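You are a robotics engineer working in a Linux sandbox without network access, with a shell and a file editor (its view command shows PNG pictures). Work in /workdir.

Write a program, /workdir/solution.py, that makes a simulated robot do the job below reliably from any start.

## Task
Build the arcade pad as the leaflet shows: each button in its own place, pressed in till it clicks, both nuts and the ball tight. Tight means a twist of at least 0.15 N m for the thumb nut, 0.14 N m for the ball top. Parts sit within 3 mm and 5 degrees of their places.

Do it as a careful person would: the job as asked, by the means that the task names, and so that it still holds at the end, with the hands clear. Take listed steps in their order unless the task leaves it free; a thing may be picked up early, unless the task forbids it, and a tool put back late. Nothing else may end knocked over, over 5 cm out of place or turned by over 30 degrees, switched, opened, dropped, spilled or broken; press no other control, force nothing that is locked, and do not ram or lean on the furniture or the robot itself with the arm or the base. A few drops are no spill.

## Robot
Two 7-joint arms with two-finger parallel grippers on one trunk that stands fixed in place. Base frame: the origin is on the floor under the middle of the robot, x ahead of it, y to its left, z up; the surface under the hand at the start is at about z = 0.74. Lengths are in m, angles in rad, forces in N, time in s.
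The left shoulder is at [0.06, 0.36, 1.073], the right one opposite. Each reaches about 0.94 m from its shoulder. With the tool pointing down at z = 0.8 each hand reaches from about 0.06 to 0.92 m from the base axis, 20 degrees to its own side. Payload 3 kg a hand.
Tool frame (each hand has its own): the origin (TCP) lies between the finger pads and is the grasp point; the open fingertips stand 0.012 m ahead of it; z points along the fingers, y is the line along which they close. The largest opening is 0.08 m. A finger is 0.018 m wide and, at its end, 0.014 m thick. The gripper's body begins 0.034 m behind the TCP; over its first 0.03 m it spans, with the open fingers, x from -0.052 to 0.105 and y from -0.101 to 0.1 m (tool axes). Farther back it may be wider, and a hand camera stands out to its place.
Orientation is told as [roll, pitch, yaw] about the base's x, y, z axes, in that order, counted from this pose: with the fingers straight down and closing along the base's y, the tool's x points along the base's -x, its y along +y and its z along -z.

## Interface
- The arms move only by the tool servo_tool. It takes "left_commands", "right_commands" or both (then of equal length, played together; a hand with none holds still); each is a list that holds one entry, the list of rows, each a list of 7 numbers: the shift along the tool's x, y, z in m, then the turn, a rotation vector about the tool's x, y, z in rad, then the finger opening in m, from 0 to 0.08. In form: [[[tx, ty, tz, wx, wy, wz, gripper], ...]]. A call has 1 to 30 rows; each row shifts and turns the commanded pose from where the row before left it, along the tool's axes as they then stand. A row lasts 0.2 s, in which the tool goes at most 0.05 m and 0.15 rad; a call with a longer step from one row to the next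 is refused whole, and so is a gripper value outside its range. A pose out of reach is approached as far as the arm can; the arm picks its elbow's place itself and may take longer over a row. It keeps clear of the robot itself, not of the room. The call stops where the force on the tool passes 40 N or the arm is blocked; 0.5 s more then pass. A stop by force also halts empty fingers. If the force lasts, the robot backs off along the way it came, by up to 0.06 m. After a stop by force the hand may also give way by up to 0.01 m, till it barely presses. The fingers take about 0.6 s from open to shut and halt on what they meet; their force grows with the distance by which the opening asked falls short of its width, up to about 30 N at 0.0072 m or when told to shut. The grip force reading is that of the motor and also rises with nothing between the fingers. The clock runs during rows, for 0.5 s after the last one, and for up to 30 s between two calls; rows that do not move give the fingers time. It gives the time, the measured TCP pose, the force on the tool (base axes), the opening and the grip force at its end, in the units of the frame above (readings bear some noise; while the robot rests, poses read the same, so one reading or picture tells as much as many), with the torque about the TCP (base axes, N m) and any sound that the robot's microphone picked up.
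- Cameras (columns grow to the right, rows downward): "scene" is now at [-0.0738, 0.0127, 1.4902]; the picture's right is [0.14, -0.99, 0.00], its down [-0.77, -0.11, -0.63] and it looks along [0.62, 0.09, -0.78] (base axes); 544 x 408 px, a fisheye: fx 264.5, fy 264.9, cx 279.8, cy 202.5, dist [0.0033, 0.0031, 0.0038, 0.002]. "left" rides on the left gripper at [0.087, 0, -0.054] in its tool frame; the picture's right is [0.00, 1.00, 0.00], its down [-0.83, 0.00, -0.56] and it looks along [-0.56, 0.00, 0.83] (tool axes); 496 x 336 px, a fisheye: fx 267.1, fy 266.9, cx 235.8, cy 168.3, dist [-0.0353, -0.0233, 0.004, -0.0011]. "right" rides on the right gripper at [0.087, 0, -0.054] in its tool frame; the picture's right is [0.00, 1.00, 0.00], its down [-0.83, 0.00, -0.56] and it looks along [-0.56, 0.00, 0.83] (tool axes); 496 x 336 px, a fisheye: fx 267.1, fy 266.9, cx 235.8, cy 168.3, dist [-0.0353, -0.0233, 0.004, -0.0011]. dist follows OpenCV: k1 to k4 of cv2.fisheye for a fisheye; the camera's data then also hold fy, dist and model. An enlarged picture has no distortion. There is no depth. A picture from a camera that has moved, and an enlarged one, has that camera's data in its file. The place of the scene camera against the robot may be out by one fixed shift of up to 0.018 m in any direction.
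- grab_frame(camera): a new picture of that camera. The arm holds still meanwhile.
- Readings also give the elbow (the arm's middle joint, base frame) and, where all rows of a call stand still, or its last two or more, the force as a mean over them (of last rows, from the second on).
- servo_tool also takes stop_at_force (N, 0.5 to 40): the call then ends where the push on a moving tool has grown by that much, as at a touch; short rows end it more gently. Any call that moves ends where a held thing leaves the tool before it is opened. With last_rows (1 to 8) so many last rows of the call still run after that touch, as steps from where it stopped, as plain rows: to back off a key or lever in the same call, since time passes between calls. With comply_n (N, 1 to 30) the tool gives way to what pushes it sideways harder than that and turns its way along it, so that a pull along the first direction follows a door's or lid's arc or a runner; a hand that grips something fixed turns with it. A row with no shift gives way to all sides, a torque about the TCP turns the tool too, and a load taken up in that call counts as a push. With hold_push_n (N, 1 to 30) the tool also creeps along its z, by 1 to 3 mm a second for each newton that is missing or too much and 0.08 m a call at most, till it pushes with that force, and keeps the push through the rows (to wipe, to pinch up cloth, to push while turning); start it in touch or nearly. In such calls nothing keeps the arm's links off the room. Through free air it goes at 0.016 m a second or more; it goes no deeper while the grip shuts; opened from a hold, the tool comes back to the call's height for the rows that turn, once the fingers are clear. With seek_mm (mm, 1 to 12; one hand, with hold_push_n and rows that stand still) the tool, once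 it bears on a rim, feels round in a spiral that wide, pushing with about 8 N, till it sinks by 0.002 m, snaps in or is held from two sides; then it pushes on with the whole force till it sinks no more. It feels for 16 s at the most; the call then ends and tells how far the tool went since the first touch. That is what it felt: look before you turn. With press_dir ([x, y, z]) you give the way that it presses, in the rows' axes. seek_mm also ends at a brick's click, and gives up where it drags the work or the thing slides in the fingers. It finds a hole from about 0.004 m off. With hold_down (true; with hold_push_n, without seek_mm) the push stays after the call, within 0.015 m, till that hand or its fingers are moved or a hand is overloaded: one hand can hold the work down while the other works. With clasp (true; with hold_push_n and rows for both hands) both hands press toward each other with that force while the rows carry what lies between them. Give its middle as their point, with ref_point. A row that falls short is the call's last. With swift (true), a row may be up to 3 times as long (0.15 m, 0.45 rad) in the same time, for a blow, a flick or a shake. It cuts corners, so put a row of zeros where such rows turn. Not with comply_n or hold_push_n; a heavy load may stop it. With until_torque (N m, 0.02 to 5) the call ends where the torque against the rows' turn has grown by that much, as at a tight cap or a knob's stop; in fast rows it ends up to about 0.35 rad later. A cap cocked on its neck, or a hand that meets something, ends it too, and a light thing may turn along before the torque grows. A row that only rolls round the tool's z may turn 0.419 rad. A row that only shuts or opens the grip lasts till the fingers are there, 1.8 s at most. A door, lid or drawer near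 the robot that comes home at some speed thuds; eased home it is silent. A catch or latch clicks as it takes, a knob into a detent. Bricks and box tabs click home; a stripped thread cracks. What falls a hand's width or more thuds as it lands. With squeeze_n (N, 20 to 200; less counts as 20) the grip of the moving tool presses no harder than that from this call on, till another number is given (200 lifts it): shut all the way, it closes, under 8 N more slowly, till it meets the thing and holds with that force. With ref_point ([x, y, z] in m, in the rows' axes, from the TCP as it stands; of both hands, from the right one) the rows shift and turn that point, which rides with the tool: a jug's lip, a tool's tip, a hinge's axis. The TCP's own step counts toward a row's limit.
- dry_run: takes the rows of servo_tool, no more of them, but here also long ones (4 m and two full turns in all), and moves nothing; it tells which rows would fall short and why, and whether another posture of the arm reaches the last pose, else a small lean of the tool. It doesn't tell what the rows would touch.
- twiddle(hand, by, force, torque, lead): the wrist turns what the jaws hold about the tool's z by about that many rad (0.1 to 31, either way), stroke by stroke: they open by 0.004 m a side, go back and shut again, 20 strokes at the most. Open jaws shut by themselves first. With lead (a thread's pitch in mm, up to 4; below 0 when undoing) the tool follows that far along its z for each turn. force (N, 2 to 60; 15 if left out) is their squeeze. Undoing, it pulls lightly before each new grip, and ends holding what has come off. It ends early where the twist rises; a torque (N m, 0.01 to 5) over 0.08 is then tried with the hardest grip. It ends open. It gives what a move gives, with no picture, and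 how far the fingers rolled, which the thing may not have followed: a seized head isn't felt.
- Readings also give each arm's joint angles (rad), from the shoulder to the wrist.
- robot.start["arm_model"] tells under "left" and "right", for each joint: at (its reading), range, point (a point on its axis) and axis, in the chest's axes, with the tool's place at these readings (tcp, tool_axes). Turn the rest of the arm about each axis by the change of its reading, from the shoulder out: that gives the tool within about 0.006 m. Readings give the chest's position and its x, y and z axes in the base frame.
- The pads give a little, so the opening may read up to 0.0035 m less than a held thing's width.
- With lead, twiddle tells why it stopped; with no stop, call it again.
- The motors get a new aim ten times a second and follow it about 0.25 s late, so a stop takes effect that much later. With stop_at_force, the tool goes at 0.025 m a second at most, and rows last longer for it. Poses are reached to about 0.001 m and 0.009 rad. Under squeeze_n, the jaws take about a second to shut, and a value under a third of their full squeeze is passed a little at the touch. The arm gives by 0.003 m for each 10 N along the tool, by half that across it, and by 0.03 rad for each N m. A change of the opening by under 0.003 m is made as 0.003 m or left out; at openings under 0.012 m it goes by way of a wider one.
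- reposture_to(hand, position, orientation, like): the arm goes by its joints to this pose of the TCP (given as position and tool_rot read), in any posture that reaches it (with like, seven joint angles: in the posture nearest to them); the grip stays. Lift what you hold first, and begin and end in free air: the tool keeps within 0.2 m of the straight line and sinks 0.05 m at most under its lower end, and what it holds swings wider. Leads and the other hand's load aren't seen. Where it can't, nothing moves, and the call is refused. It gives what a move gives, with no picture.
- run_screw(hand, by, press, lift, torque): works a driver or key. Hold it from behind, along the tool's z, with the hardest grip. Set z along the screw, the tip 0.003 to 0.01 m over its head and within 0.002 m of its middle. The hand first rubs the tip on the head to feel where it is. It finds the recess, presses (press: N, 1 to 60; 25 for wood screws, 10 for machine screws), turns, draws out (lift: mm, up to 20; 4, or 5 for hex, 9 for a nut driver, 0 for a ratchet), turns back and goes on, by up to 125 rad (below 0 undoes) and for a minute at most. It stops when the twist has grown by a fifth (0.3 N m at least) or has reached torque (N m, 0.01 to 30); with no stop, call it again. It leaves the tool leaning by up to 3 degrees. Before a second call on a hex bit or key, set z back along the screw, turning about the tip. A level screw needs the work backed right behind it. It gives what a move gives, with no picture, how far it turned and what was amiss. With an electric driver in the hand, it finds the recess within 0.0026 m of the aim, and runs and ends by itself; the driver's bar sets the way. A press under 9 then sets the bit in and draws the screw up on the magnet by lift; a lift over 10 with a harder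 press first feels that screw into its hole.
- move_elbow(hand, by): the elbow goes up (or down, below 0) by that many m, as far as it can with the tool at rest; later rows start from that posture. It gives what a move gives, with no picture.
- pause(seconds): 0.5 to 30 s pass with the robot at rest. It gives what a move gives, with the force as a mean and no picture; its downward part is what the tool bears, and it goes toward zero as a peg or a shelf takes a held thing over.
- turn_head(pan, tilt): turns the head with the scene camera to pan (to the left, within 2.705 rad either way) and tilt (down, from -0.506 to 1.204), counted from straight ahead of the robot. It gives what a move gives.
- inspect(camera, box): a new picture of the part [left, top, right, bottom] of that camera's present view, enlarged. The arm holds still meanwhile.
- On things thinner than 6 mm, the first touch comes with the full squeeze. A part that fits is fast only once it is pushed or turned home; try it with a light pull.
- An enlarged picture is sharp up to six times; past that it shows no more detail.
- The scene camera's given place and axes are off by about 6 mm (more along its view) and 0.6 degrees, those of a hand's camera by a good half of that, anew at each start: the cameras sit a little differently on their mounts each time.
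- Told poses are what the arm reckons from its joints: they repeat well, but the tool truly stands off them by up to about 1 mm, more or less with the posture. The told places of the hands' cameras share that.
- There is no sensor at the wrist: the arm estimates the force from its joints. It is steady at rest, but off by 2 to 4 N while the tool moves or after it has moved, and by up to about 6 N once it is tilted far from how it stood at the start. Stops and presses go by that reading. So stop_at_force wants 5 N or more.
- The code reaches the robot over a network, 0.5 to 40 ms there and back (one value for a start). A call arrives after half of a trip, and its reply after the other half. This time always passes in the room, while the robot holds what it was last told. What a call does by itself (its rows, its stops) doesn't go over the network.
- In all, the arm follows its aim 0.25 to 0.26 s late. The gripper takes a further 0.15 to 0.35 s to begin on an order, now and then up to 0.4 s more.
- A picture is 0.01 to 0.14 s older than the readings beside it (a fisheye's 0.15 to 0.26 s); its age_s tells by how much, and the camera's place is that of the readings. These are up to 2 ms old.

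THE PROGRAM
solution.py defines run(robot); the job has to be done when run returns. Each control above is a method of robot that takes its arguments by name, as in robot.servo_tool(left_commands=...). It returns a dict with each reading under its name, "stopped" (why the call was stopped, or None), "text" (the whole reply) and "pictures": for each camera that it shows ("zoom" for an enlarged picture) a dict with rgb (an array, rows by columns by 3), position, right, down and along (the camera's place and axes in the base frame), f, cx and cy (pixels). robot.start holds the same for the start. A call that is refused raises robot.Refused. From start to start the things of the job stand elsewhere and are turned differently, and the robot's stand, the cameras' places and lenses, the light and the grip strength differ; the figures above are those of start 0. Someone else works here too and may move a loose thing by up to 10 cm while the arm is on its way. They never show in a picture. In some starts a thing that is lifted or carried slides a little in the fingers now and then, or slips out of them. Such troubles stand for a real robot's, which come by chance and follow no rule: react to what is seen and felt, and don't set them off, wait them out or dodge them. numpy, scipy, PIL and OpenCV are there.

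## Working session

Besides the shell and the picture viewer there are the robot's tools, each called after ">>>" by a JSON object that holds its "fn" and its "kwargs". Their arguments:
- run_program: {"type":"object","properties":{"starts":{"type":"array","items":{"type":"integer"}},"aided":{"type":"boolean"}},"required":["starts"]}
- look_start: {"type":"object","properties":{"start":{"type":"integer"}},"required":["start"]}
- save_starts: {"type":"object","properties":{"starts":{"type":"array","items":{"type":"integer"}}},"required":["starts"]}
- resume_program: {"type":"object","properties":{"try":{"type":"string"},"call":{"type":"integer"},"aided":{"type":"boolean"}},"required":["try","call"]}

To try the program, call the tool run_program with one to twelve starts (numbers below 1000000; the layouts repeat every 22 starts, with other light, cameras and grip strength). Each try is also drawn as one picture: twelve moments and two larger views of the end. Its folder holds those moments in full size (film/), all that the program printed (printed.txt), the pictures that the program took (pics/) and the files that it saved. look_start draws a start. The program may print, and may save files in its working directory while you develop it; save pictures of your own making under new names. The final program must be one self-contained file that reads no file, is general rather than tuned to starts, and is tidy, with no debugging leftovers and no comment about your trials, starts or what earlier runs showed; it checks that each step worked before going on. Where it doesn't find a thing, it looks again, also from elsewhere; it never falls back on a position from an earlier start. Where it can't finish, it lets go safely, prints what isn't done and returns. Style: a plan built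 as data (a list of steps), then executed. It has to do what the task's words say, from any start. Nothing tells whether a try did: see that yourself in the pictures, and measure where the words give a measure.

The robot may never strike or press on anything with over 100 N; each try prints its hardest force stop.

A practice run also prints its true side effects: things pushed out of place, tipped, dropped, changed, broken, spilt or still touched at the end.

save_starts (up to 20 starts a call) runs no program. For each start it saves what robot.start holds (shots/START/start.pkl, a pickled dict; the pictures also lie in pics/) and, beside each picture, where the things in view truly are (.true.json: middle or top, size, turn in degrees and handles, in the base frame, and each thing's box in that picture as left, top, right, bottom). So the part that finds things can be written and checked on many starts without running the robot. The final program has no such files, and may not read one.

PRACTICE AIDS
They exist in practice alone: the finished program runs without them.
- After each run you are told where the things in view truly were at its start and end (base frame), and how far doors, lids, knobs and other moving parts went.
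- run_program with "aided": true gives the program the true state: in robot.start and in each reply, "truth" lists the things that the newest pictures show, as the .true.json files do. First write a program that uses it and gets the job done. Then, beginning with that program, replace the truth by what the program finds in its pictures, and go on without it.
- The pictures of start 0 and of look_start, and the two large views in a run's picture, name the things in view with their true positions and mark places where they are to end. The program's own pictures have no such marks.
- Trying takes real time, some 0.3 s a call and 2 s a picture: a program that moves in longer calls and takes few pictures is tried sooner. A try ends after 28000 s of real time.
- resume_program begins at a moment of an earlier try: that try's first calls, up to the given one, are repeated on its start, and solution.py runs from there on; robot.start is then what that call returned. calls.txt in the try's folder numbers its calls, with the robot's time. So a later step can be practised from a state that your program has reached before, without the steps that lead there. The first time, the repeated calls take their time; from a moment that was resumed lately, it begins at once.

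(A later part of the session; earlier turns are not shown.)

>>> {"fn": "run_program", "kwargs": {"starts": [0]}}

```text
start 0: the program ran to its end; ended at 5 s after 15 calls; force stops 0; side effects: none; picture: runs/003_start0/film.png
truly, at the start (base frame, m): lever unit middle [0.514, 0.237, 0.774], turned 23.0 degrees; lever plate middle [0.755, 0.295, 0.756], turned -103.0 degrees; shaft sleeve middle [0.868, 0.389, 0.759], turned 29.0 degrees; dust washer middle [0.725, 0.401, 0.761], turned -90.0 degrees; thumb nut middle [0.699, 0.471, 0.748], turned -132.0 degrees; thumb nut middle [0.598, 0.359, 0.748], turned -83.0 degrees; ball top middle [0.628, 0.546, 0.756], turned 116.0 degrees; large red pushbutton middle [0.871, -0.225, 0.755], turned 130.0 degrees; large red pushbutton middle [0.658, -0.353, 0.755], turned -135.0 degrees; large yellow pushbutton middle [0.521, -0.068, 0.755], turned -70.0 degrees; large yellow pushbutton middle [0.583, -0.28, 0.755], turned 149.0 degrees; large green pushbutton middle [0.487, -0.386, 0.755], turned 113.0 degrees; large green pushbutton middle [0.671, -0.191, 0.755], turned -60.0 degrees; large blue pushbutton middle [0.826, 0.037, 0.755], turned 29.0 degrees; large blue pushbutton middle [0.492, 0.079, 0.755], turned 17.0 degrees; small white pushbutton middle [0.605, -0.148, 0.755], turned 54.0 degrees
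truly, at the end (base frame, m): lever unit middle [0.514, 0.237, 0.774], turned 23.0 degrees; lever plate middle [0.755, 0.295, 0.756], turned -103.0 degrees; shaft sleeve middle [0.868, 0.389, 0.759], turned 29.0 degrees; dust washer middle [0.725, 0.401, 0.761], turned -90.0 degrees; thumb nut middle [0.699, 0.471, 0.748], turned -132.0 degrees; thumb nut middle [0.598, 0.359, 0.748], turned -83.0 degrees; ball top middle [0.628, 0.546, 0.756], turned 116.0 degrees; large red pushbutton middle [0.871, -0.225, 0.755], turned 130.0 degrees; large red pushbutton middle [0.658, -0.353, 0.755], turned -135.0 degrees; large yellow pushbutton middle [0.521, -0.068, 0.755], turned -70.0 degrees; large yellow pushbutton middle [0.583, -0.28, 0.755], turned 149.0 degrees; large green pushbutton middle [0.487, -0.386, 0.755], turned 113.0 degrees; large green pushbutton middle [0.671, -0.191, 0.755], turned -60.0 degrees; large blue pushbutton middle [0.826, 0.037, 0.755], turned 29.0 degrees; large blue pushbutton middle [0.492, 0.079, 0.755], turned 17.0 degrees; small white pushbutton middle [0.605, -0.148, 0.755], turned 54.0 degrees
clock: 4.2
left_position: [0.5495, 0.4507, 1.05]
left_tool_rot: [0.0, 0.0, -0.002]
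left_wrist_force: [-0.3, -0.3, -1.9]
left_moment: [0.09, 0.02, -0.06]
left_gripper_width: 0.08
left_grip_force: 0.0
left_joint angles: [-0.026, -0.126, -0.154, 2.269, -0.023, 0.997, -0.168]
left_elbow: [0.1009, 0.3741, 1.3969]
right_position: [0.8199, 0.0911, 0.9991]
right_tool_rot: [0.002, -0.847, -0.007]
right_wrist_force: [0.0, -1.7, 2.7]
right_moment: [0.3, 0.19, -0.02]
right_gripper_width: 0.08
right_grip_force: 0.1
right_joint angles: [0.667, 0.951, -0.175, 1.054, -0.67, 0.515, 1.11]
right_elbow: [0.308, -0.1828, 1.1901]
right joints allow a turn about the tool's z of: [1.571, -4.887]
chest position: [0.0002, 0.0001, 1.073]
chest axes: [[1.0, 0.0002, -0.0002], [-0.0002, 1.0, 0.0], [0.0002, 0.0, 1.0]]
head pan, tilt: [0.14, 0.892]
```

```bash
cd /workdir; python3 - <<'EOF'
from PIL import Image
import glob
fs=sorted(glob.glob('runs/003_start0/pics/*zoom.png'))
M=Image.new('RGB',(4*496,3*496))
for i,f in enumerate(fs): M.paste(Image.open(f),((i%4)*496,(i//4)*496))
M.rotate(180).save('m.png')
Image.open('runs/003_start0/pics/004_right.png').rotate(180).resize((992,672)).save('m2.png')
EOF
```

```text
Traceback (most recent call last):
  File "<stdin>", line 7, in <module>
FileNotFoundError: [Errno 2] No such file or directory: 'runs/003_start0/pics/004_right.png'
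```

View /workdir/m.png

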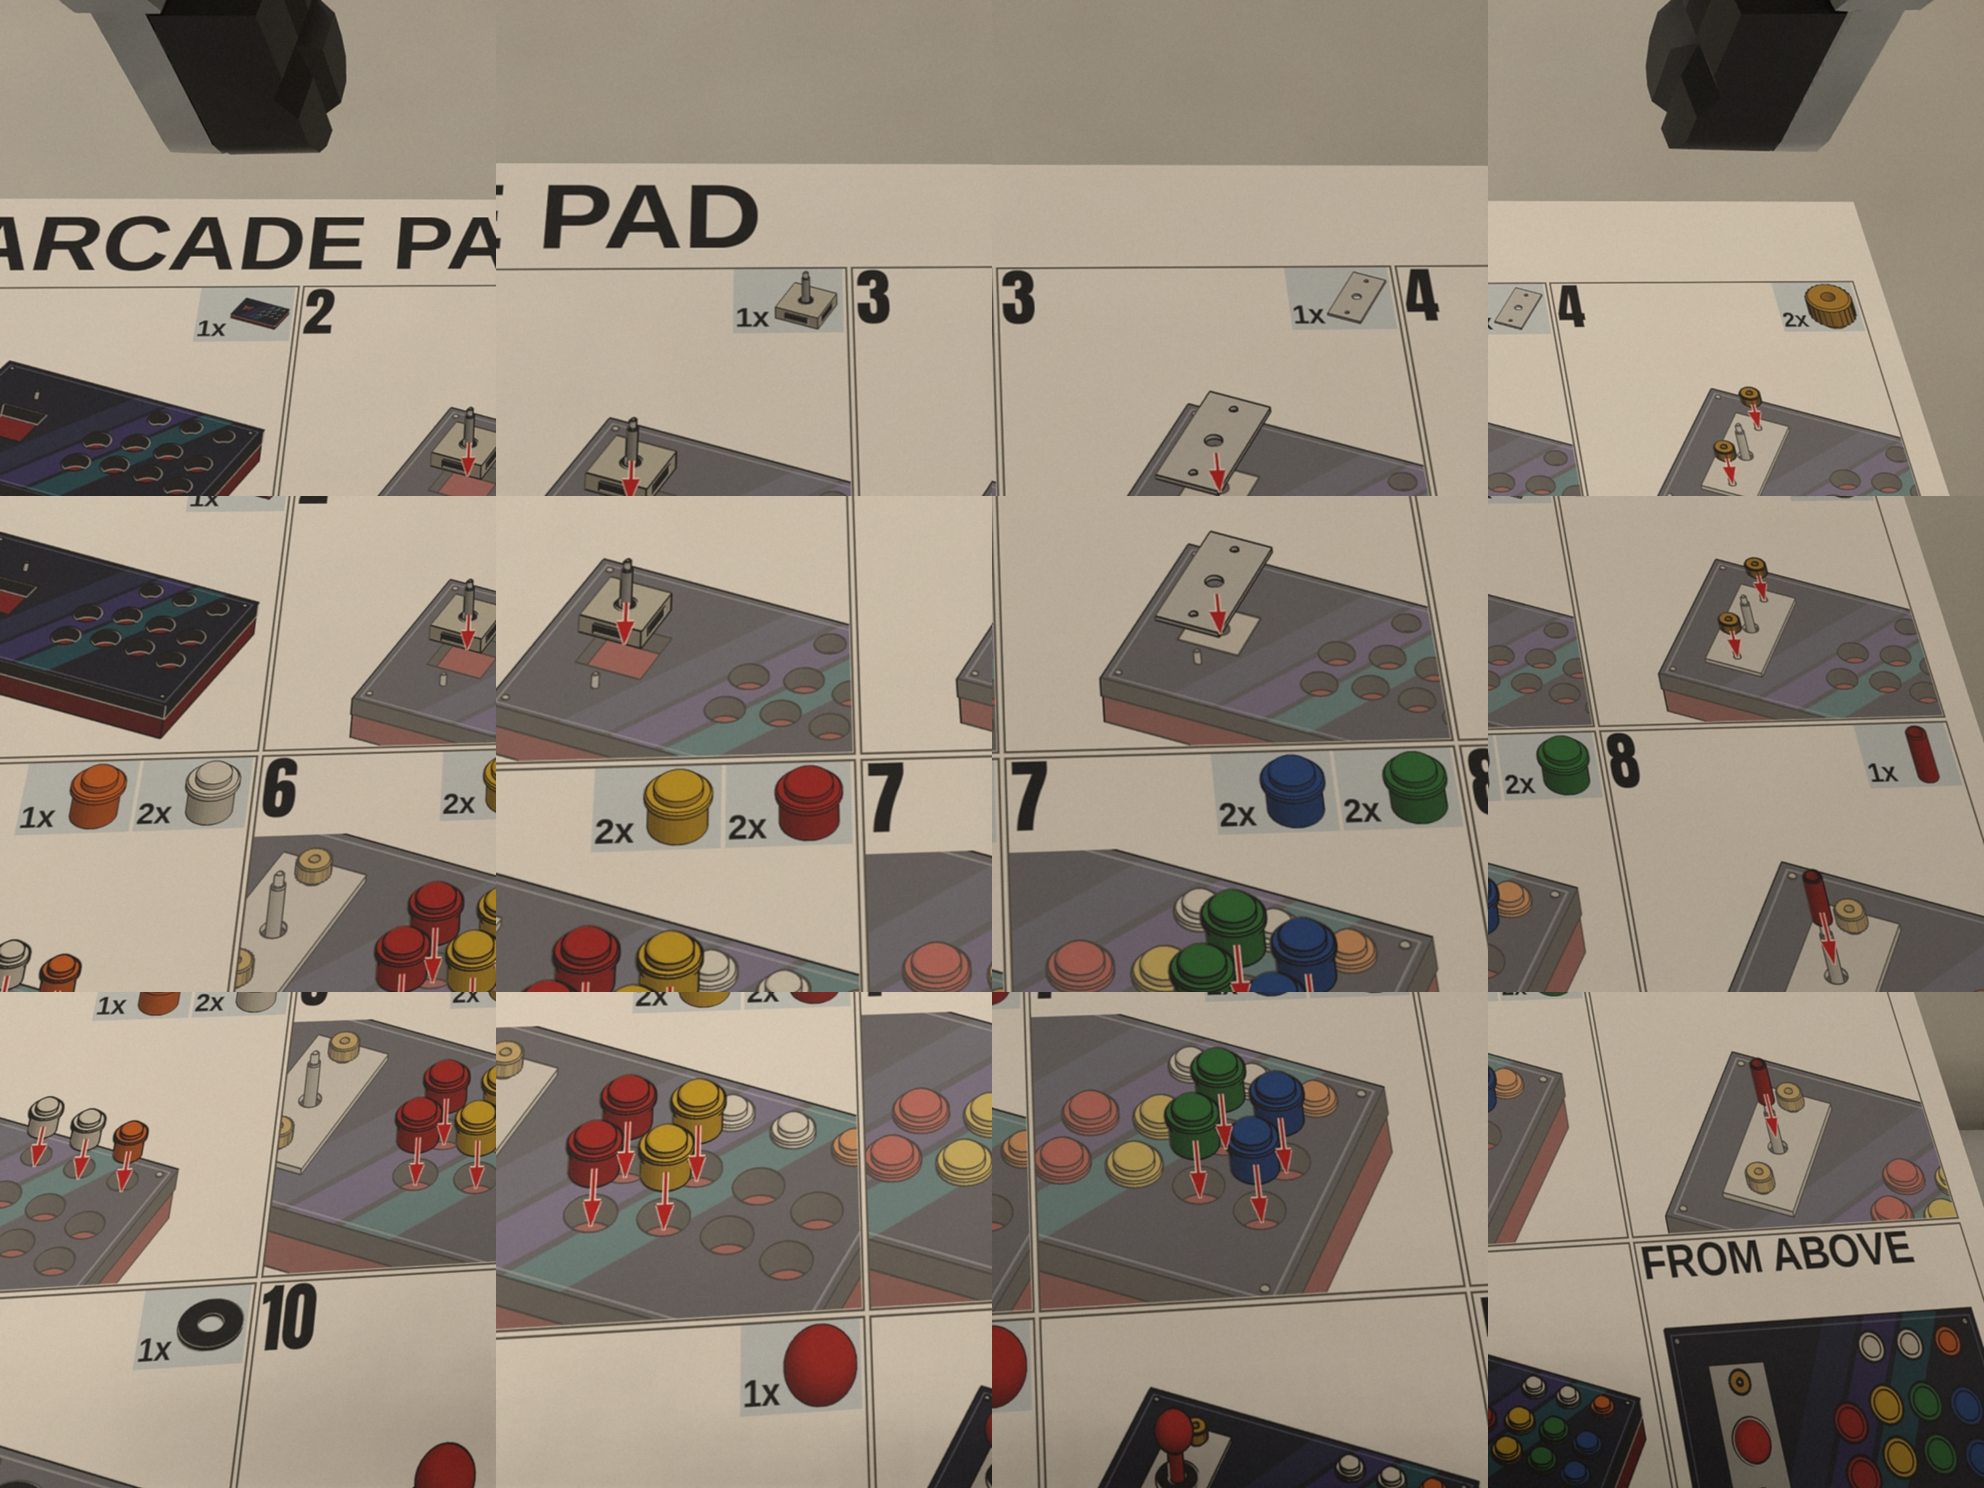

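View /workdir/m2.png

```text
The path /workdir/m2.png does not exist. Please provide a valid path.
```

```bash
cd /workdir; cat > base0.py <<'EOF'
import numpy as np, cv2, json, os, pickle
from scipy.spatial.transform import Rotation as Ro
R0=np.diag([-1.,1,-1])
def rot(rpy): return Ro.from_euler('xyz',rpy).as_matrix()@R0
def proj(c,P):
    P=np.atleast_2d(P)-c['position']
    x,y,z=P@c['right'],P@c['down'],P@c['along']
    if 'dist' not in c: return np.stack([c['cx']+c['f']*x/z,c['cy']+c['f']*y/z],-1)
    r=np.hypot(x,y)+1e-12; t=np.arctan2(r,z); k=c['dist']
    td=t*(1+k[0]*t**2+k[1]*t**4+k[2]*t**6+k[3]*t**8)
    return np.stack([c['cx']+c['f']*td*x/r,c['cy']+c['fy']*td*y/r],-1)
class B:
    def __init__(s,robot):
        s.r=robot; s.last=robot.start; s.g={'left':.08,'right':.08}
        s.cam={}
        for h in ('left','right'):
            p,R=s.pose(h); c=robot.start['pictures'][h]
            s.cam[h]=(R.T@(c['position']-p),R.T@np.stack([c['right'],c['down'],c['along']],1),c)
    def pose(s,h): return np.array(s.last[h+'_position']),rot(s.last[h+'_tool_rot'])
    def camnow(s,h):
        p,R=s.pose(h); t,A,c=s.cam[h]; c=dict(c); A=R@A
        c.update(position=p+R@t,right=A[:,0],down=A[:,1],along=A[:,2]); return c
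    def zoom(s,h,P,half):
        u=proj(s.camnow(h),P)[0]
        box=[max(0,int(u[0]-half)),max(0,int(u[1]-half)),min(496,int(u[0]+half)),min(336,int(u[1]+half))]
        return s.r.inspect(camera=h,box=box)['pictures']['zoom']
    def lookat(s,h,P,d,yaw,pitch):
        R=rot([0,pitch,yaw]); t,A,c=s.cam[h]
        s.go(h,np.array(P)-R@A[:,2]*d-R@t,R)
    def go(s,h,p,R,g=None,**kw):
        if g is not None: s.g[h]=g
        p0,Ra=s.pose(h); p=np.array(p,float)
        w=Ro.from_matrix(Ra.T@R).as_rotvec()
        n=int(max(np.linalg.norm(p-p0)/.04,np.linalg.norm(w)/.13))+1
        rows=[];Rc=Ra
        for i in range(n):
            rows.append([*(Rc.T@(p-p0)/n),*(w/n),s.g[h]]); Rc=Rc@Ro.from_rotvec(w/n).as_matrix()
        for i in range(0,n,30):
            s.last=s.r.servo_tool(**{h+'_commands':[[[float(x) for x in r] for r in rows[i:i+30]]]},**kw)
        return s.last
EOF
cp base0.py solution.py; cat >> solution.py <<'EOF'
def run(robot):
    b=B(robot)
    T={t['name']:np.array(t['centre']) for t in robot.start['truth']}
    b.go('right',[.6,-.35,1.05],rot([0,0,0]))
    for n,half in (('lever unit',70),('lever plate',110),('dust washer',110),('shaft sleeve',45),('thumb nut',45),('ball top',45)):
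        b.lookat('left',T[n],.22,0,0); b.zoom('left',T[n],half)
        b.lookat('left',T[n],.22,0,-.6); b.zoom('left',T[n],half)
        b.lookat('left',T[n],.24,0,.55); b.zoom('left',T[n],half)
    b.go('left',[.6,.4,1.05],rot([0,0,0]))
    b.lookat('right',[.67,.05,.78],.3,0,.55); robot.grab_frame(camera='right')
    b.zoom('right',[.67,.15,.78],90);b.zoom('right',[.67,-.03,.78],90)
    b.lookat('right',[.67,.15,.78],.22,0,0); b.zoom('right',[.67,.15,.78],90)
    P=[.658,-.353,.755]
    b.lookat('right',P,.22,0,0); b.zoom('right',P,45)
    b.lookat('right',P,.22,0,-.6); b.zoom('right',P,45)
    p,R=b.pose('right')
    b.zoom('right',p+R@[0,.04,0],60)
    b.go('right',p,R,0.0); b.zoom('right',p,60)
EOF
```

```text
(no output)
```

>>> {"fn": "run_program", "kwargs": {"starts": [0], "aided": true}}

```text
start 0: the program ran to its end; ended at 54 s after 51 calls; force stops 0; side effects: none; picture: runs/004_start0/film.png
truly, at the start (base frame, m): lever unit middle [0.514, 0.237, 0.774], turned 23.0 degrees; lever plate middle [0.755, 0.295, 0.756], turned -103.0 degrees; shaft sleeve middle [0.868, 0.389, 0.759], turned 29.0 degrees; dust washer middle [0.725, 0.401, 0.761], turned -90.0 degrees; thumb nut middle [0.699, 0.471, 0.748], turned -132.0 degrees; thumb nut middle [0.598, 0.359, 0.748], turned -83.0 degrees; ball top middle [0.628, 0.546, 0.756], turned 116.0 degrees; large red pushbutton middle [0.871, -0.225, 0.755], turned 130.0 degrees; large red pushbutton middle [0.658, -0.353, 0.755], turned -135.0 degrees; large yellow pushbutton middle [0.521, -0.068, 0.755], turned -70.0 degrees; large yellow pushbutton middle [0.583, -0.28, 0.755], turned 149.0 degrees; large green pushbutton middle [0.487, -0.386, 0.755], turned 113.0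 degrees; large green pushbutton middle [0.671, -0.191, 0.755], turned -60.0 degrees; large blue pushbutton middle [0.826, 0.037, 0.755], turned 29.0 degrees; large blue pushbutton middle [0.492, 0.079, 0.755], turned 17.0 degrees; small white pushbutton middle [0.605, -0.148, 0.755], turned 54.0 degrees
truly, at the end (base frame, m): lever unit middle [0.514, 0.237, 0.774], turned 23.0 degrees; lever plate middle [0.755, 0.295, 0.756], turned -103.0 degrees; shaft sleeve middle [0.868, 0.389, 0.759], turned 29.0 degrees; dust washer middle [0.725, 0.401, 0.761], turned -90.0 degrees; thumb nut middle [0.699, 0.471, 0.748], turned -132.0 degrees; thumb nut middle [0.598, 0.359, 0.748], turned -83.0 degrees; ball top middle [0.628, 0.546, 0.756], turned 116.0 degrees; large red pushbutton middle [0.871, -0.225, 0.755], turned 130.0 degrees; large red pushbutton middle [0.658, -0.353, 0.755], turned -135.0 degrees; large yellow pushbutton middle [0.521, -0.068, 0.755], turned -70.0 degrees; large yellow pushbutton middle [0.583, -0.28, 0.755], turned 149.0 degrees; large green pushbutton middle [0.487, -0.386, 0.755], turned 113.0 degrees; large green pushbutton middle [0.671, -0.191, 0.755], turned -60.0 degrees; large blue pushbutton middle [0.826, 0.037, 0.755], turned 29.0 degrees; large blue pushbutton middle [0.492, 0.079, 0.755], turned 17.0 degrees; small white pushbutton middle [0.605, -0.148, 0.755], turned 54.0 degrees
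```

```bash
cd /workdir; cat > mont.py <<'EOF'
import sys,glob
from PIL import Image, ImageDraw
def mont(fs,cols,size,out='m.png',rot=True):
    rows=(len(fs)+cols-1)//cols
    M=Image.new('RGB',(cols*size,rows*size))
    for i,f in enumerate(fs):
        im=Image.open(f).convert('RGB')
        if rot: im=im.rotate(180)
        k=size/max(im.size); im=im.resize((int(im.size[0]*k),int(im.size[1]*k)),Image.LANCZOS)
        ImageDraw.Draw(im).text((3,3),f.split('/')[-1][:-4],fill=(255,0,255))
        M.paste(im,((i%cols)*size,(i//cols)*size))
    M.save(out)
if __name__=='__main__':
    out,cols,size,rot=sys.argv[1:5]
    mont(sys.argv[5:],int(cols),int(size),out,rot=='1')
EOF
d=$(ls -d runs/* | tail -1); fs=($(ls $d/pics/*.png | tail -n +4)); echo ${#fs[@]}; python3 mont.py m.png 3 496 1 ${fs[@]:0:9}; python3 mont.py m2.png 3 496 1 ${fs[@]:9:9}; python3 mont.py m3.png 3 496 1 ${fs[@]:18}
```

```text
26
```

View /workdir/m.png

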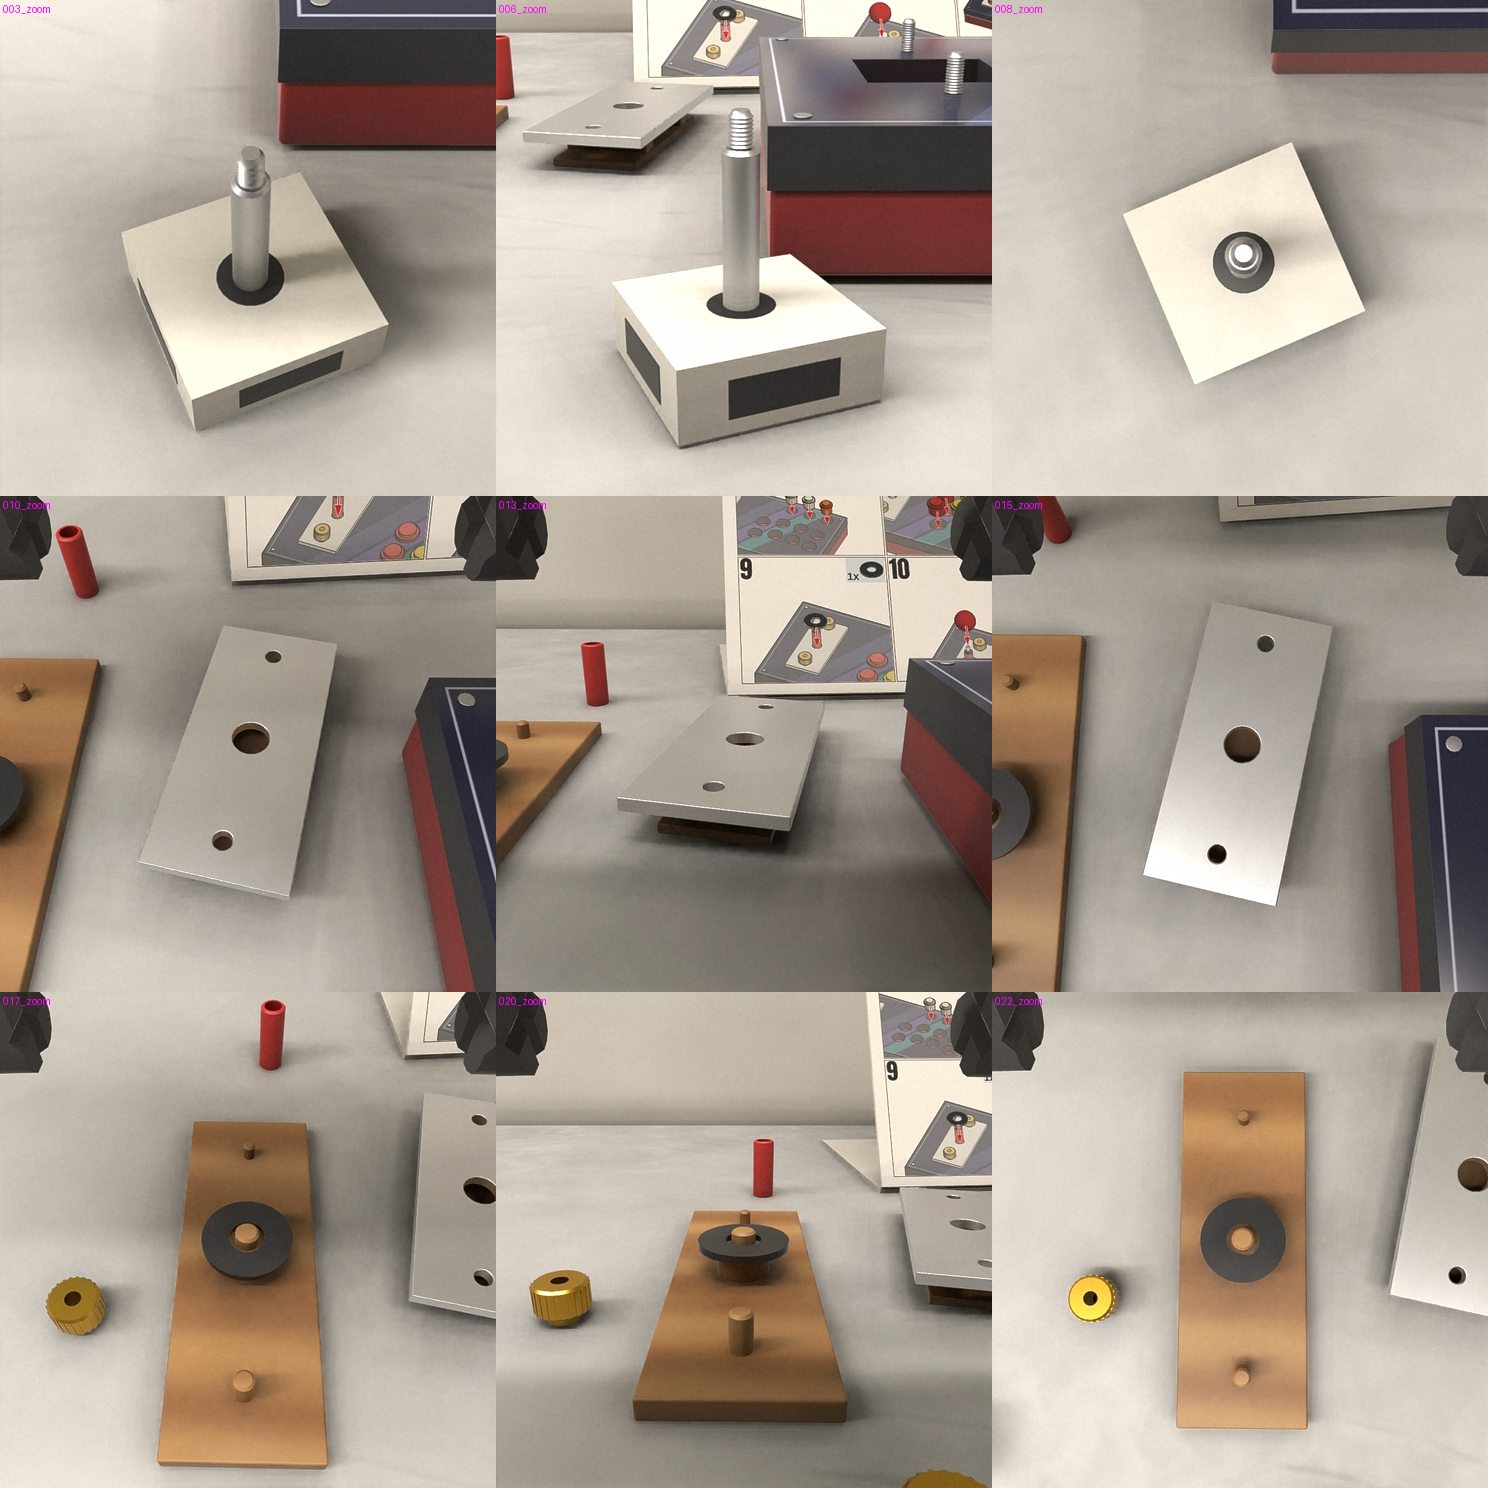

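View /workdir/m2.png

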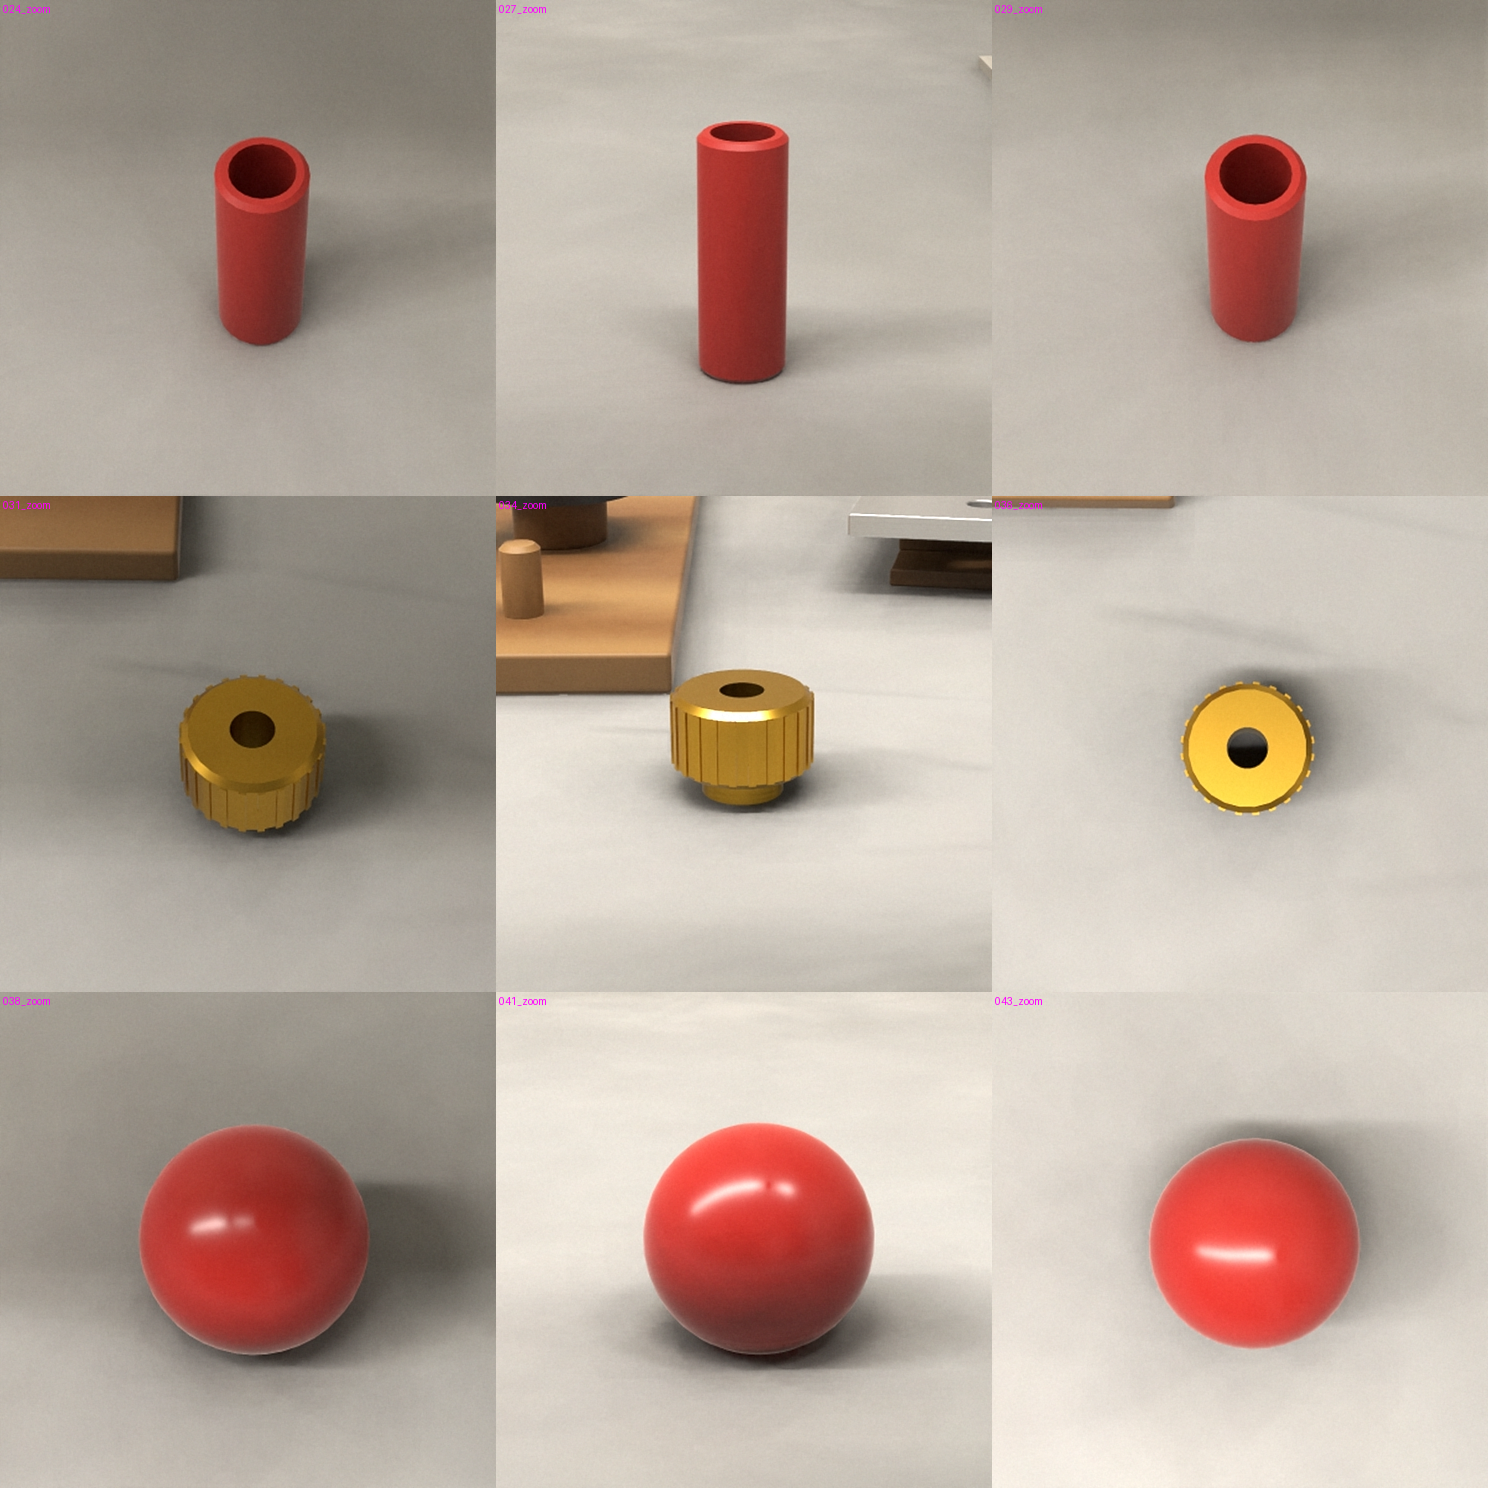

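View /workdir/m3.png

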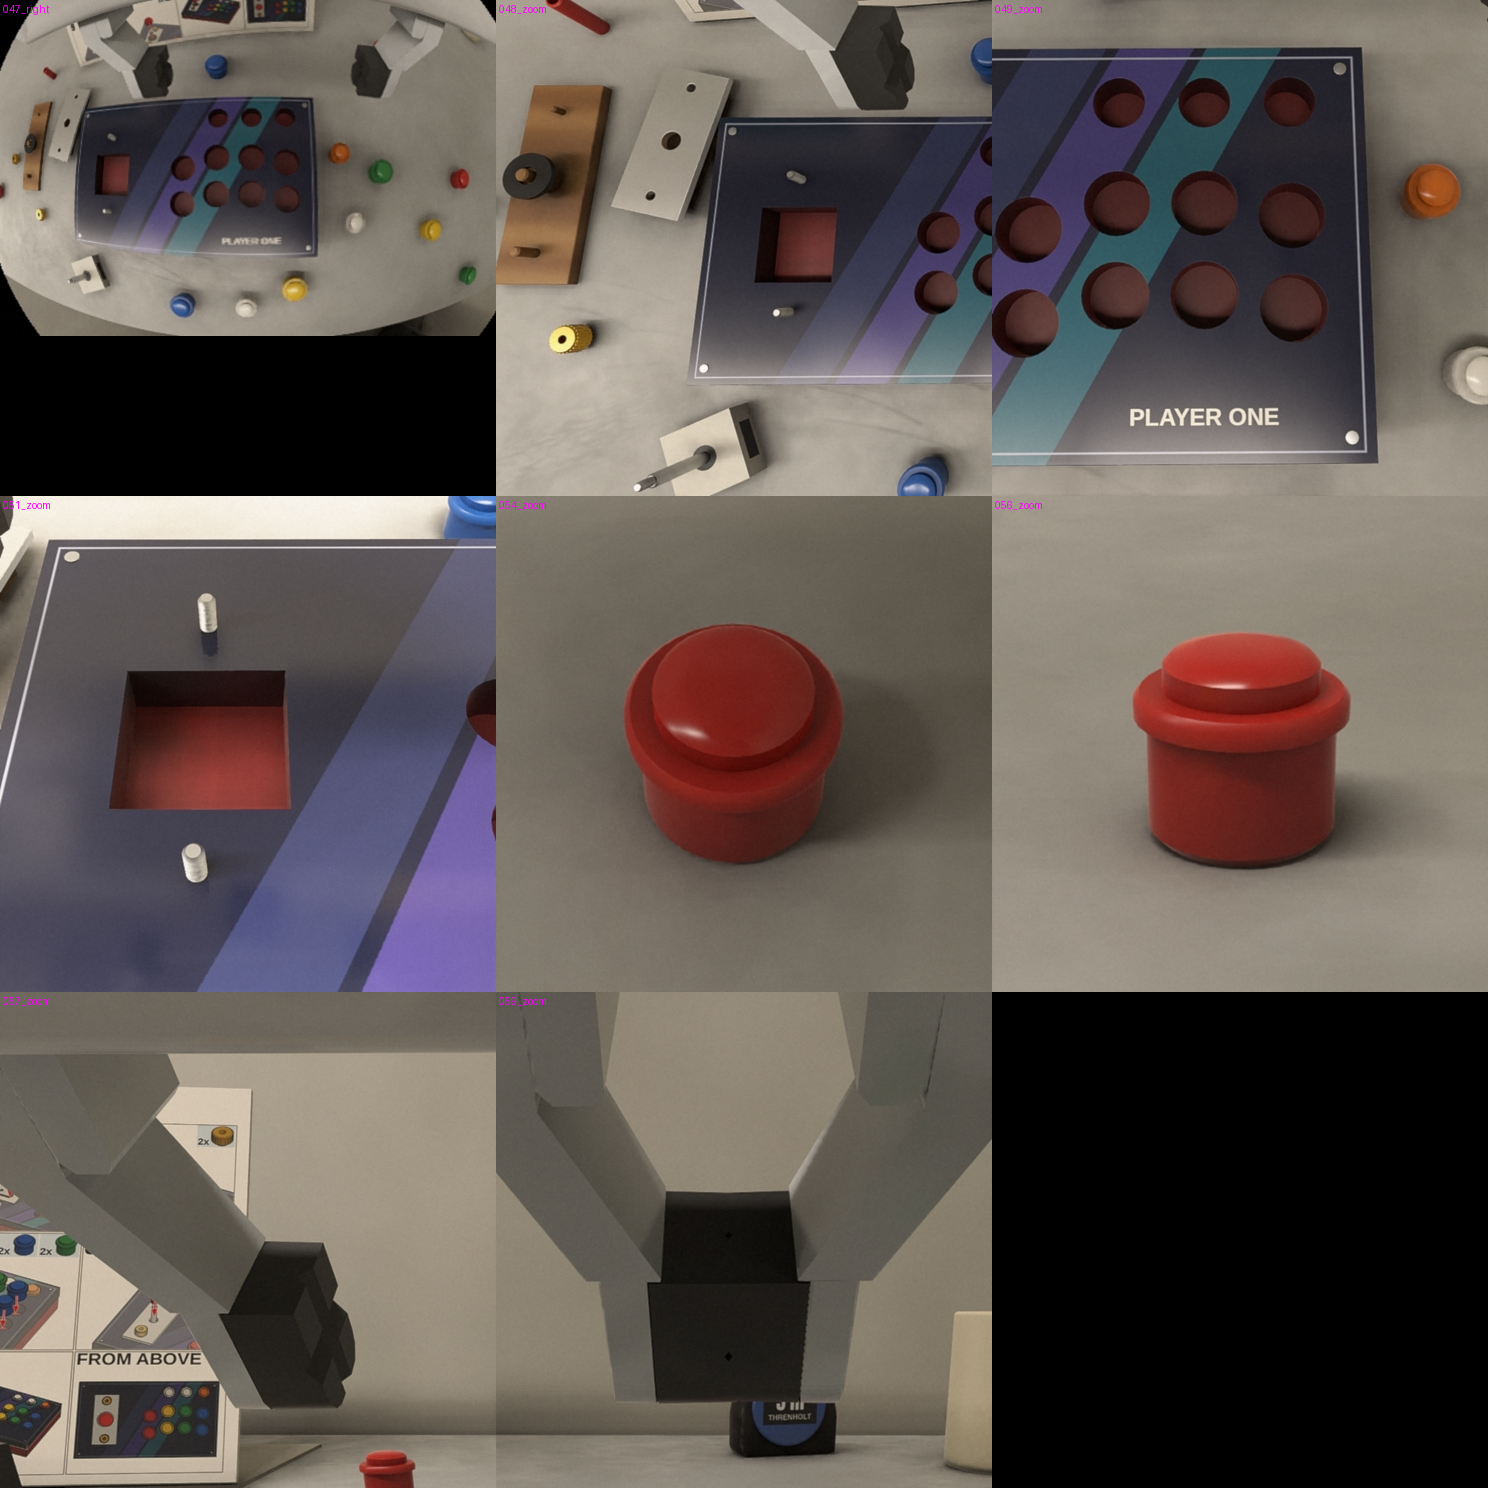

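```bash
cd /workdir; python3 - <<'EOF'
import json,numpy as np,pickle
for i in range(11):
    seen={}
    for c in ['scene','left','right']:
        for t in json.load(open(f'shots/{i}/pics/000_{c}.true.json'))['things']:
            seen[(t['name'],tuple(t['centre']))]=t
    s=pickle.load(open(f'shots/{i}/start.pkl','rb'))
    out=[]
    for (n,c),t in seen.items():
        d=min(np.hypot(c[0]-.06,c[1]-.36),np.hypot(c[0]-.06,c[1]+.36))
        if d>.76: out.append(f"{n.split()[-1][:6]}({c[0]:.2f},{c[1]:.2f}):{d:.3f}")
    P=np.array([c for n,c in seen])
    D=np.linalg.norm(P[:,None,:2]-P[None,:,:2],axis=2)+np.eye(len(P))
    B=np.array([c for n,c in seen if 'push' in n]); L=np.array([c for n,c in seen if 'push' not in n])
    print(i,len(seen),'z',min(t['foot_top_z'][0] for t in seen.values()),'mind %.3f'%D.min(),'btn',B.min(0)[:2],B.max(0)[:2],'lev',L.min(0)[:2],L.max(0)[:2],' '.join(out))
    print('    ',s['left_position'],s['right_position'],s['left_tool_rot'],s['right_tool_rot'],s['head pan, tilt'],s['pictures']['left']['f'],s['pictures']['right']['f'],s['pictures']['scene']['f'],s['pictures']['left']['rgb'].shape,s['chest position'], [t['yaw'] for t in seen.values() if 'plate' in t['name']])
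EOF
cp base0.py solution.py; cat >> solution.py <<'EOF'
def run(robot):
    b=B(robot); data=[]
    def snap(h,box,tag):
        r=robot.inspect(camera=h,box=box)['pictures']['zoom'] if box else robot.grab_frame(camera=h)['pictures'][h]
        data.append(dict(tag=tag,hand=h,pic=r,last={k:v for k,v in b.last.items() if k!='pictures'}))
    b.go('left',[.55,.42,1.05],rot([0,0,0]))
    for h in ('right','left'):
        if h=='left': b.go('right',[.55,-.42,1.05],rot([0,0,0]))
        for yaw in (0,-.9,.9,1.8):
            b.go(h,[.67,.06,.96],rot([0,0,yaw])); snap(h,[80,0,400,300],'yaw')
        for p,rpy in (([.67,.16,.89],[0,0,0]),([.67,-.03,.89],[0,0,0]),([.62,.06,1.0],[0,.5,0]),([.6,.06,.92],[0,-.35,0]),([.67,.13,.9],[0,0,1.57]),([.67,0,.9],[0,0,-1.2])):
            b.go(h,p,rot(rpy)); snap(h,[80,0,400,300],'mv')
        b.go(h,[.55,.3 if h=='left' else -.3,.95],rot([0,0,0]))
        snap(h,None,'full')
        for g in (.08,.04,0):
            b.go(h,*b.pose(h),g); b.last=robot.pause(seconds=1)
            p,R=b.pose(h)
            for sgn in ((1,-1) if g else (0,)):
                u=proj(b.camnow(h),p+R@[0,sgn*(g/2+.005),0])[0]
                snap(h,[int(u[0]-45),int(u[1]-45),int(u[0]+45),min(336,int(u[1]+45))],'finger')
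        b.g[h]=.08
    for x in (.84,.86,.88,.9,.93):
      for pit in (0,-.2,-.4):
        p,R=b.pose('left'); R2=rot([0,pit,0])
        r=robot.dry_run(left_commands=[[[*map(float,R.T@(np.array([x,.36,.77])-p)),*map(float,Ro.from_matrix(R.T@R2).as_rotvec()),.08]]])
        print(x,pit,r['text'][:400], [k for k in r] if x==.84 and pit==0 else '')
    pickle.dump(data,open('data.pkl','wb'))
EOF
```

```text
0 16 z 0.74 mind 0.075 btn [ 0.487 -0.386] [0.871 0.079] lev [0.514 0.237] [0.868 0.546] sleeve(0.87,0.39):0.809 pushbu(0.87,-0.23):0.822 pushbu(0.83,0.04):0.831
     [0.5448, 0.2203, 1.0418] [0.6097, -0.1804, 1.0961] [0.0, 0.0, -0.002] [0.0, 0.0, 0.0] [0.14, 0.892] 267.1 267.1 264.5 (336, 496, 3) [0.0, 0.0, 1.073] [-103.0]
1 16 z 0.74 mind 0.058 btn [ 0.511 -0.424] [0.934 0.005] lev [0.488 0.109] [0.805 0.43 ] nut(0.81,0.16):0.771 pushbu(0.87,-0.17):0.832 pushbu(0.93,-0.26):0.880 pushbu(0.81,0.01):0.829
     [0.5333, 0.2354, 0.9988] [0.5945, -0.2454, 1.0638] [0.0, 0.0, -0.002] [0.0, 0.0, 0.0] [-0.33, 1.038] 267.1 267.1 264.5 (336, 496, 3) [0.0002, 0.0002, 1.0728] [-77.0]
2 16 z 0.74 mind 0.079 btn [ 0.527 -0.415] [0.928 0.033] lev [0.549 0.154] [0.84  0.499] nut(0.84,0.46):0.786 pushbu(0.93,-0.17):0.888 pushbu(0.85,-0.15):0.817
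     [0.5718, 0.2855, 1.005] [0.4825, -0.2301, 1.0894] [0.0, 0.0, 0.0] [0.0, 0.002, -0.002] [0.077, 0.932] 267.1 267.1 264.5 (336, 496, 3) [-0.0, -0.0001, 1.0729] [-112.0]
3 16 z 0.74 mind 0.061 btn [ 0.519 -0.346] [0.935 0.064] lev [0.551 0.148] [0.839 0.535] sleeve(0.84,0.28):0.783 washer(0.81,0.48):0.763 pushbu(0.94,-0.26):0.881 pushbu(0.81,-0.19):0.765
     [0.5992, 0.2246, 1.0694] [0.6366, -0.2852, 1.0158] [0.0, 0.0, 0.0] [0.0, 0.0, -0.002] [0.045, 0.66] 267.1 267.1 264.5 (336, 496, 3) [0.0, 0.0, 1.073] [-80.0]
4 16 z 0.74 mind 0.064 btn [ 0.492 -0.224] [0.869 0.103] lev [0.543 0.102] [0.872 0.563] nut(0.87,0.48):0.821 top(0.87,0.27):0.811 pushbu(0.83,-0.17):0.791 pushbu(0.87,0.10):0.851
     [0.5222, 0.2333, 1.0089] [0.5675, -0.2352, 0.9974] [-0.002, 0.0, -0.001] [0.0, -0.002, -0.003] [-0.243, 0.869] 267.1 267.1 264.5 (336, 496, 3) [0.0, 0.0, 1.0729] [-100.0]
5 16 z 0.74 mind 0.058 btn [ 0.484 -0.363] [0.844 0.047] lev [0.502 0.257] [0.891 0.475] top(0.89,0.33):0.832 pushbu(0.84,-0.01):0.856 pushbu(0.84,-0.34):0.784
     [0.651, 0.2462, 1.0751] [0.5657, -0.1824, 1.0438] [0.0, 0.002, 0.0] [0.0, 0.0, 0.0] [-0.007, 0.723] 267.1 267.1 264.5 (336, 496, 3) [-0.0001, -0.0001, 1.0729] [-68.0]
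6 16 z 0.74 mind 0.056 btn [ 0.511 -0.449] [ 0.874 -0.011] lev [0.479 0.248] [0.828 0.382] top(0.83,0.34):0.768 pushbu(0.87,-0.35):0.814
     [0.619, 0.2314, 1.0559] [0.4752, -0.2168, 1.0589] [0.0, 0.0, 0.0] [0.0, 0.0, 0.0] [0.122, 0.749] 267.1 267.1 264.5 (336, 496, 3) [0.0001, -0.0, 1.0732] [-70.0]
7 16 z 0.74 mind 0.062 btn [ 0.513 -0.413] [ 0.894 -0.187] lev [0.497 0.039] [0.733 0.482] pushbu(0.89,-0.19):0.852
     [0.5247, 0.1316, 1.093] [0.4996, -0.2154, 1.0699] [0.0, 0.0, 0.0] [0.0, 0.0, 0.0] [0.126, 0.656] 267.1 267.1 264.5 (336, 496, 3) [-0.0002, -0.0, 1.0731] [-86.0]
8 16 z 0.74 mind 0.051 btn [ 0.494 -0.302] [0.9   0.023] lev [0.502 0.337] [0.918 0.588] unit(0.92,0.48):0.866 pushbu(0.90,-0.14):0.868 pushbu(0.83,-0.23):0.778
     [0.5855, 0.2999, 1.0836] [0.5782, -0.1497, 1.1051] [0.0, 0.002, 0.0] [0.0, -0.002, 0.0] [0.26, 0.672] 267.1 267.1 264.5 (336, 496, 3) [-0.0001, 0.0, 1.0731] [-101.0]
9 16 z 0.74 mind 0.067 btn [ 0.493 -0.36 ] [0.804 0.111] lev [0.472 0.309] [0.829 0.561] top(0.83,0.40):0.770 pushbu(0.80,-0.06):0.803
     [0.516, 0.3969, 1.064] [0.555, -0.1942, 1.1011] [0.0, 0.0, -0.001] [-0.002, -0.002, 0.001] [-0.183, 0.913] 267.1 267.1 264.5 (336, 496, 3) [-0.0001, -0.0001, 1.0731] [-101.0]
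10 16 z 0.74 mind 0.062 btn [ 0.514 -0.297] [0.81 0.28] lev [0.489 0.348] [0.823 0.673] sleeve(0.82,0.35):0.763 pushbu(0.81,0.14):0.782
     [0.4101, 0.3974, 1.0091] [0.6293, -0.0003, 1.0413] [0.0, 0.0, 0.0] [0.0, 0.0, 0.0] [0.159, 0.955] 267.1 267.1 264.5 (336, 496, 3) [-0.0, -0.0001, 1.0729] [-93.0]
```

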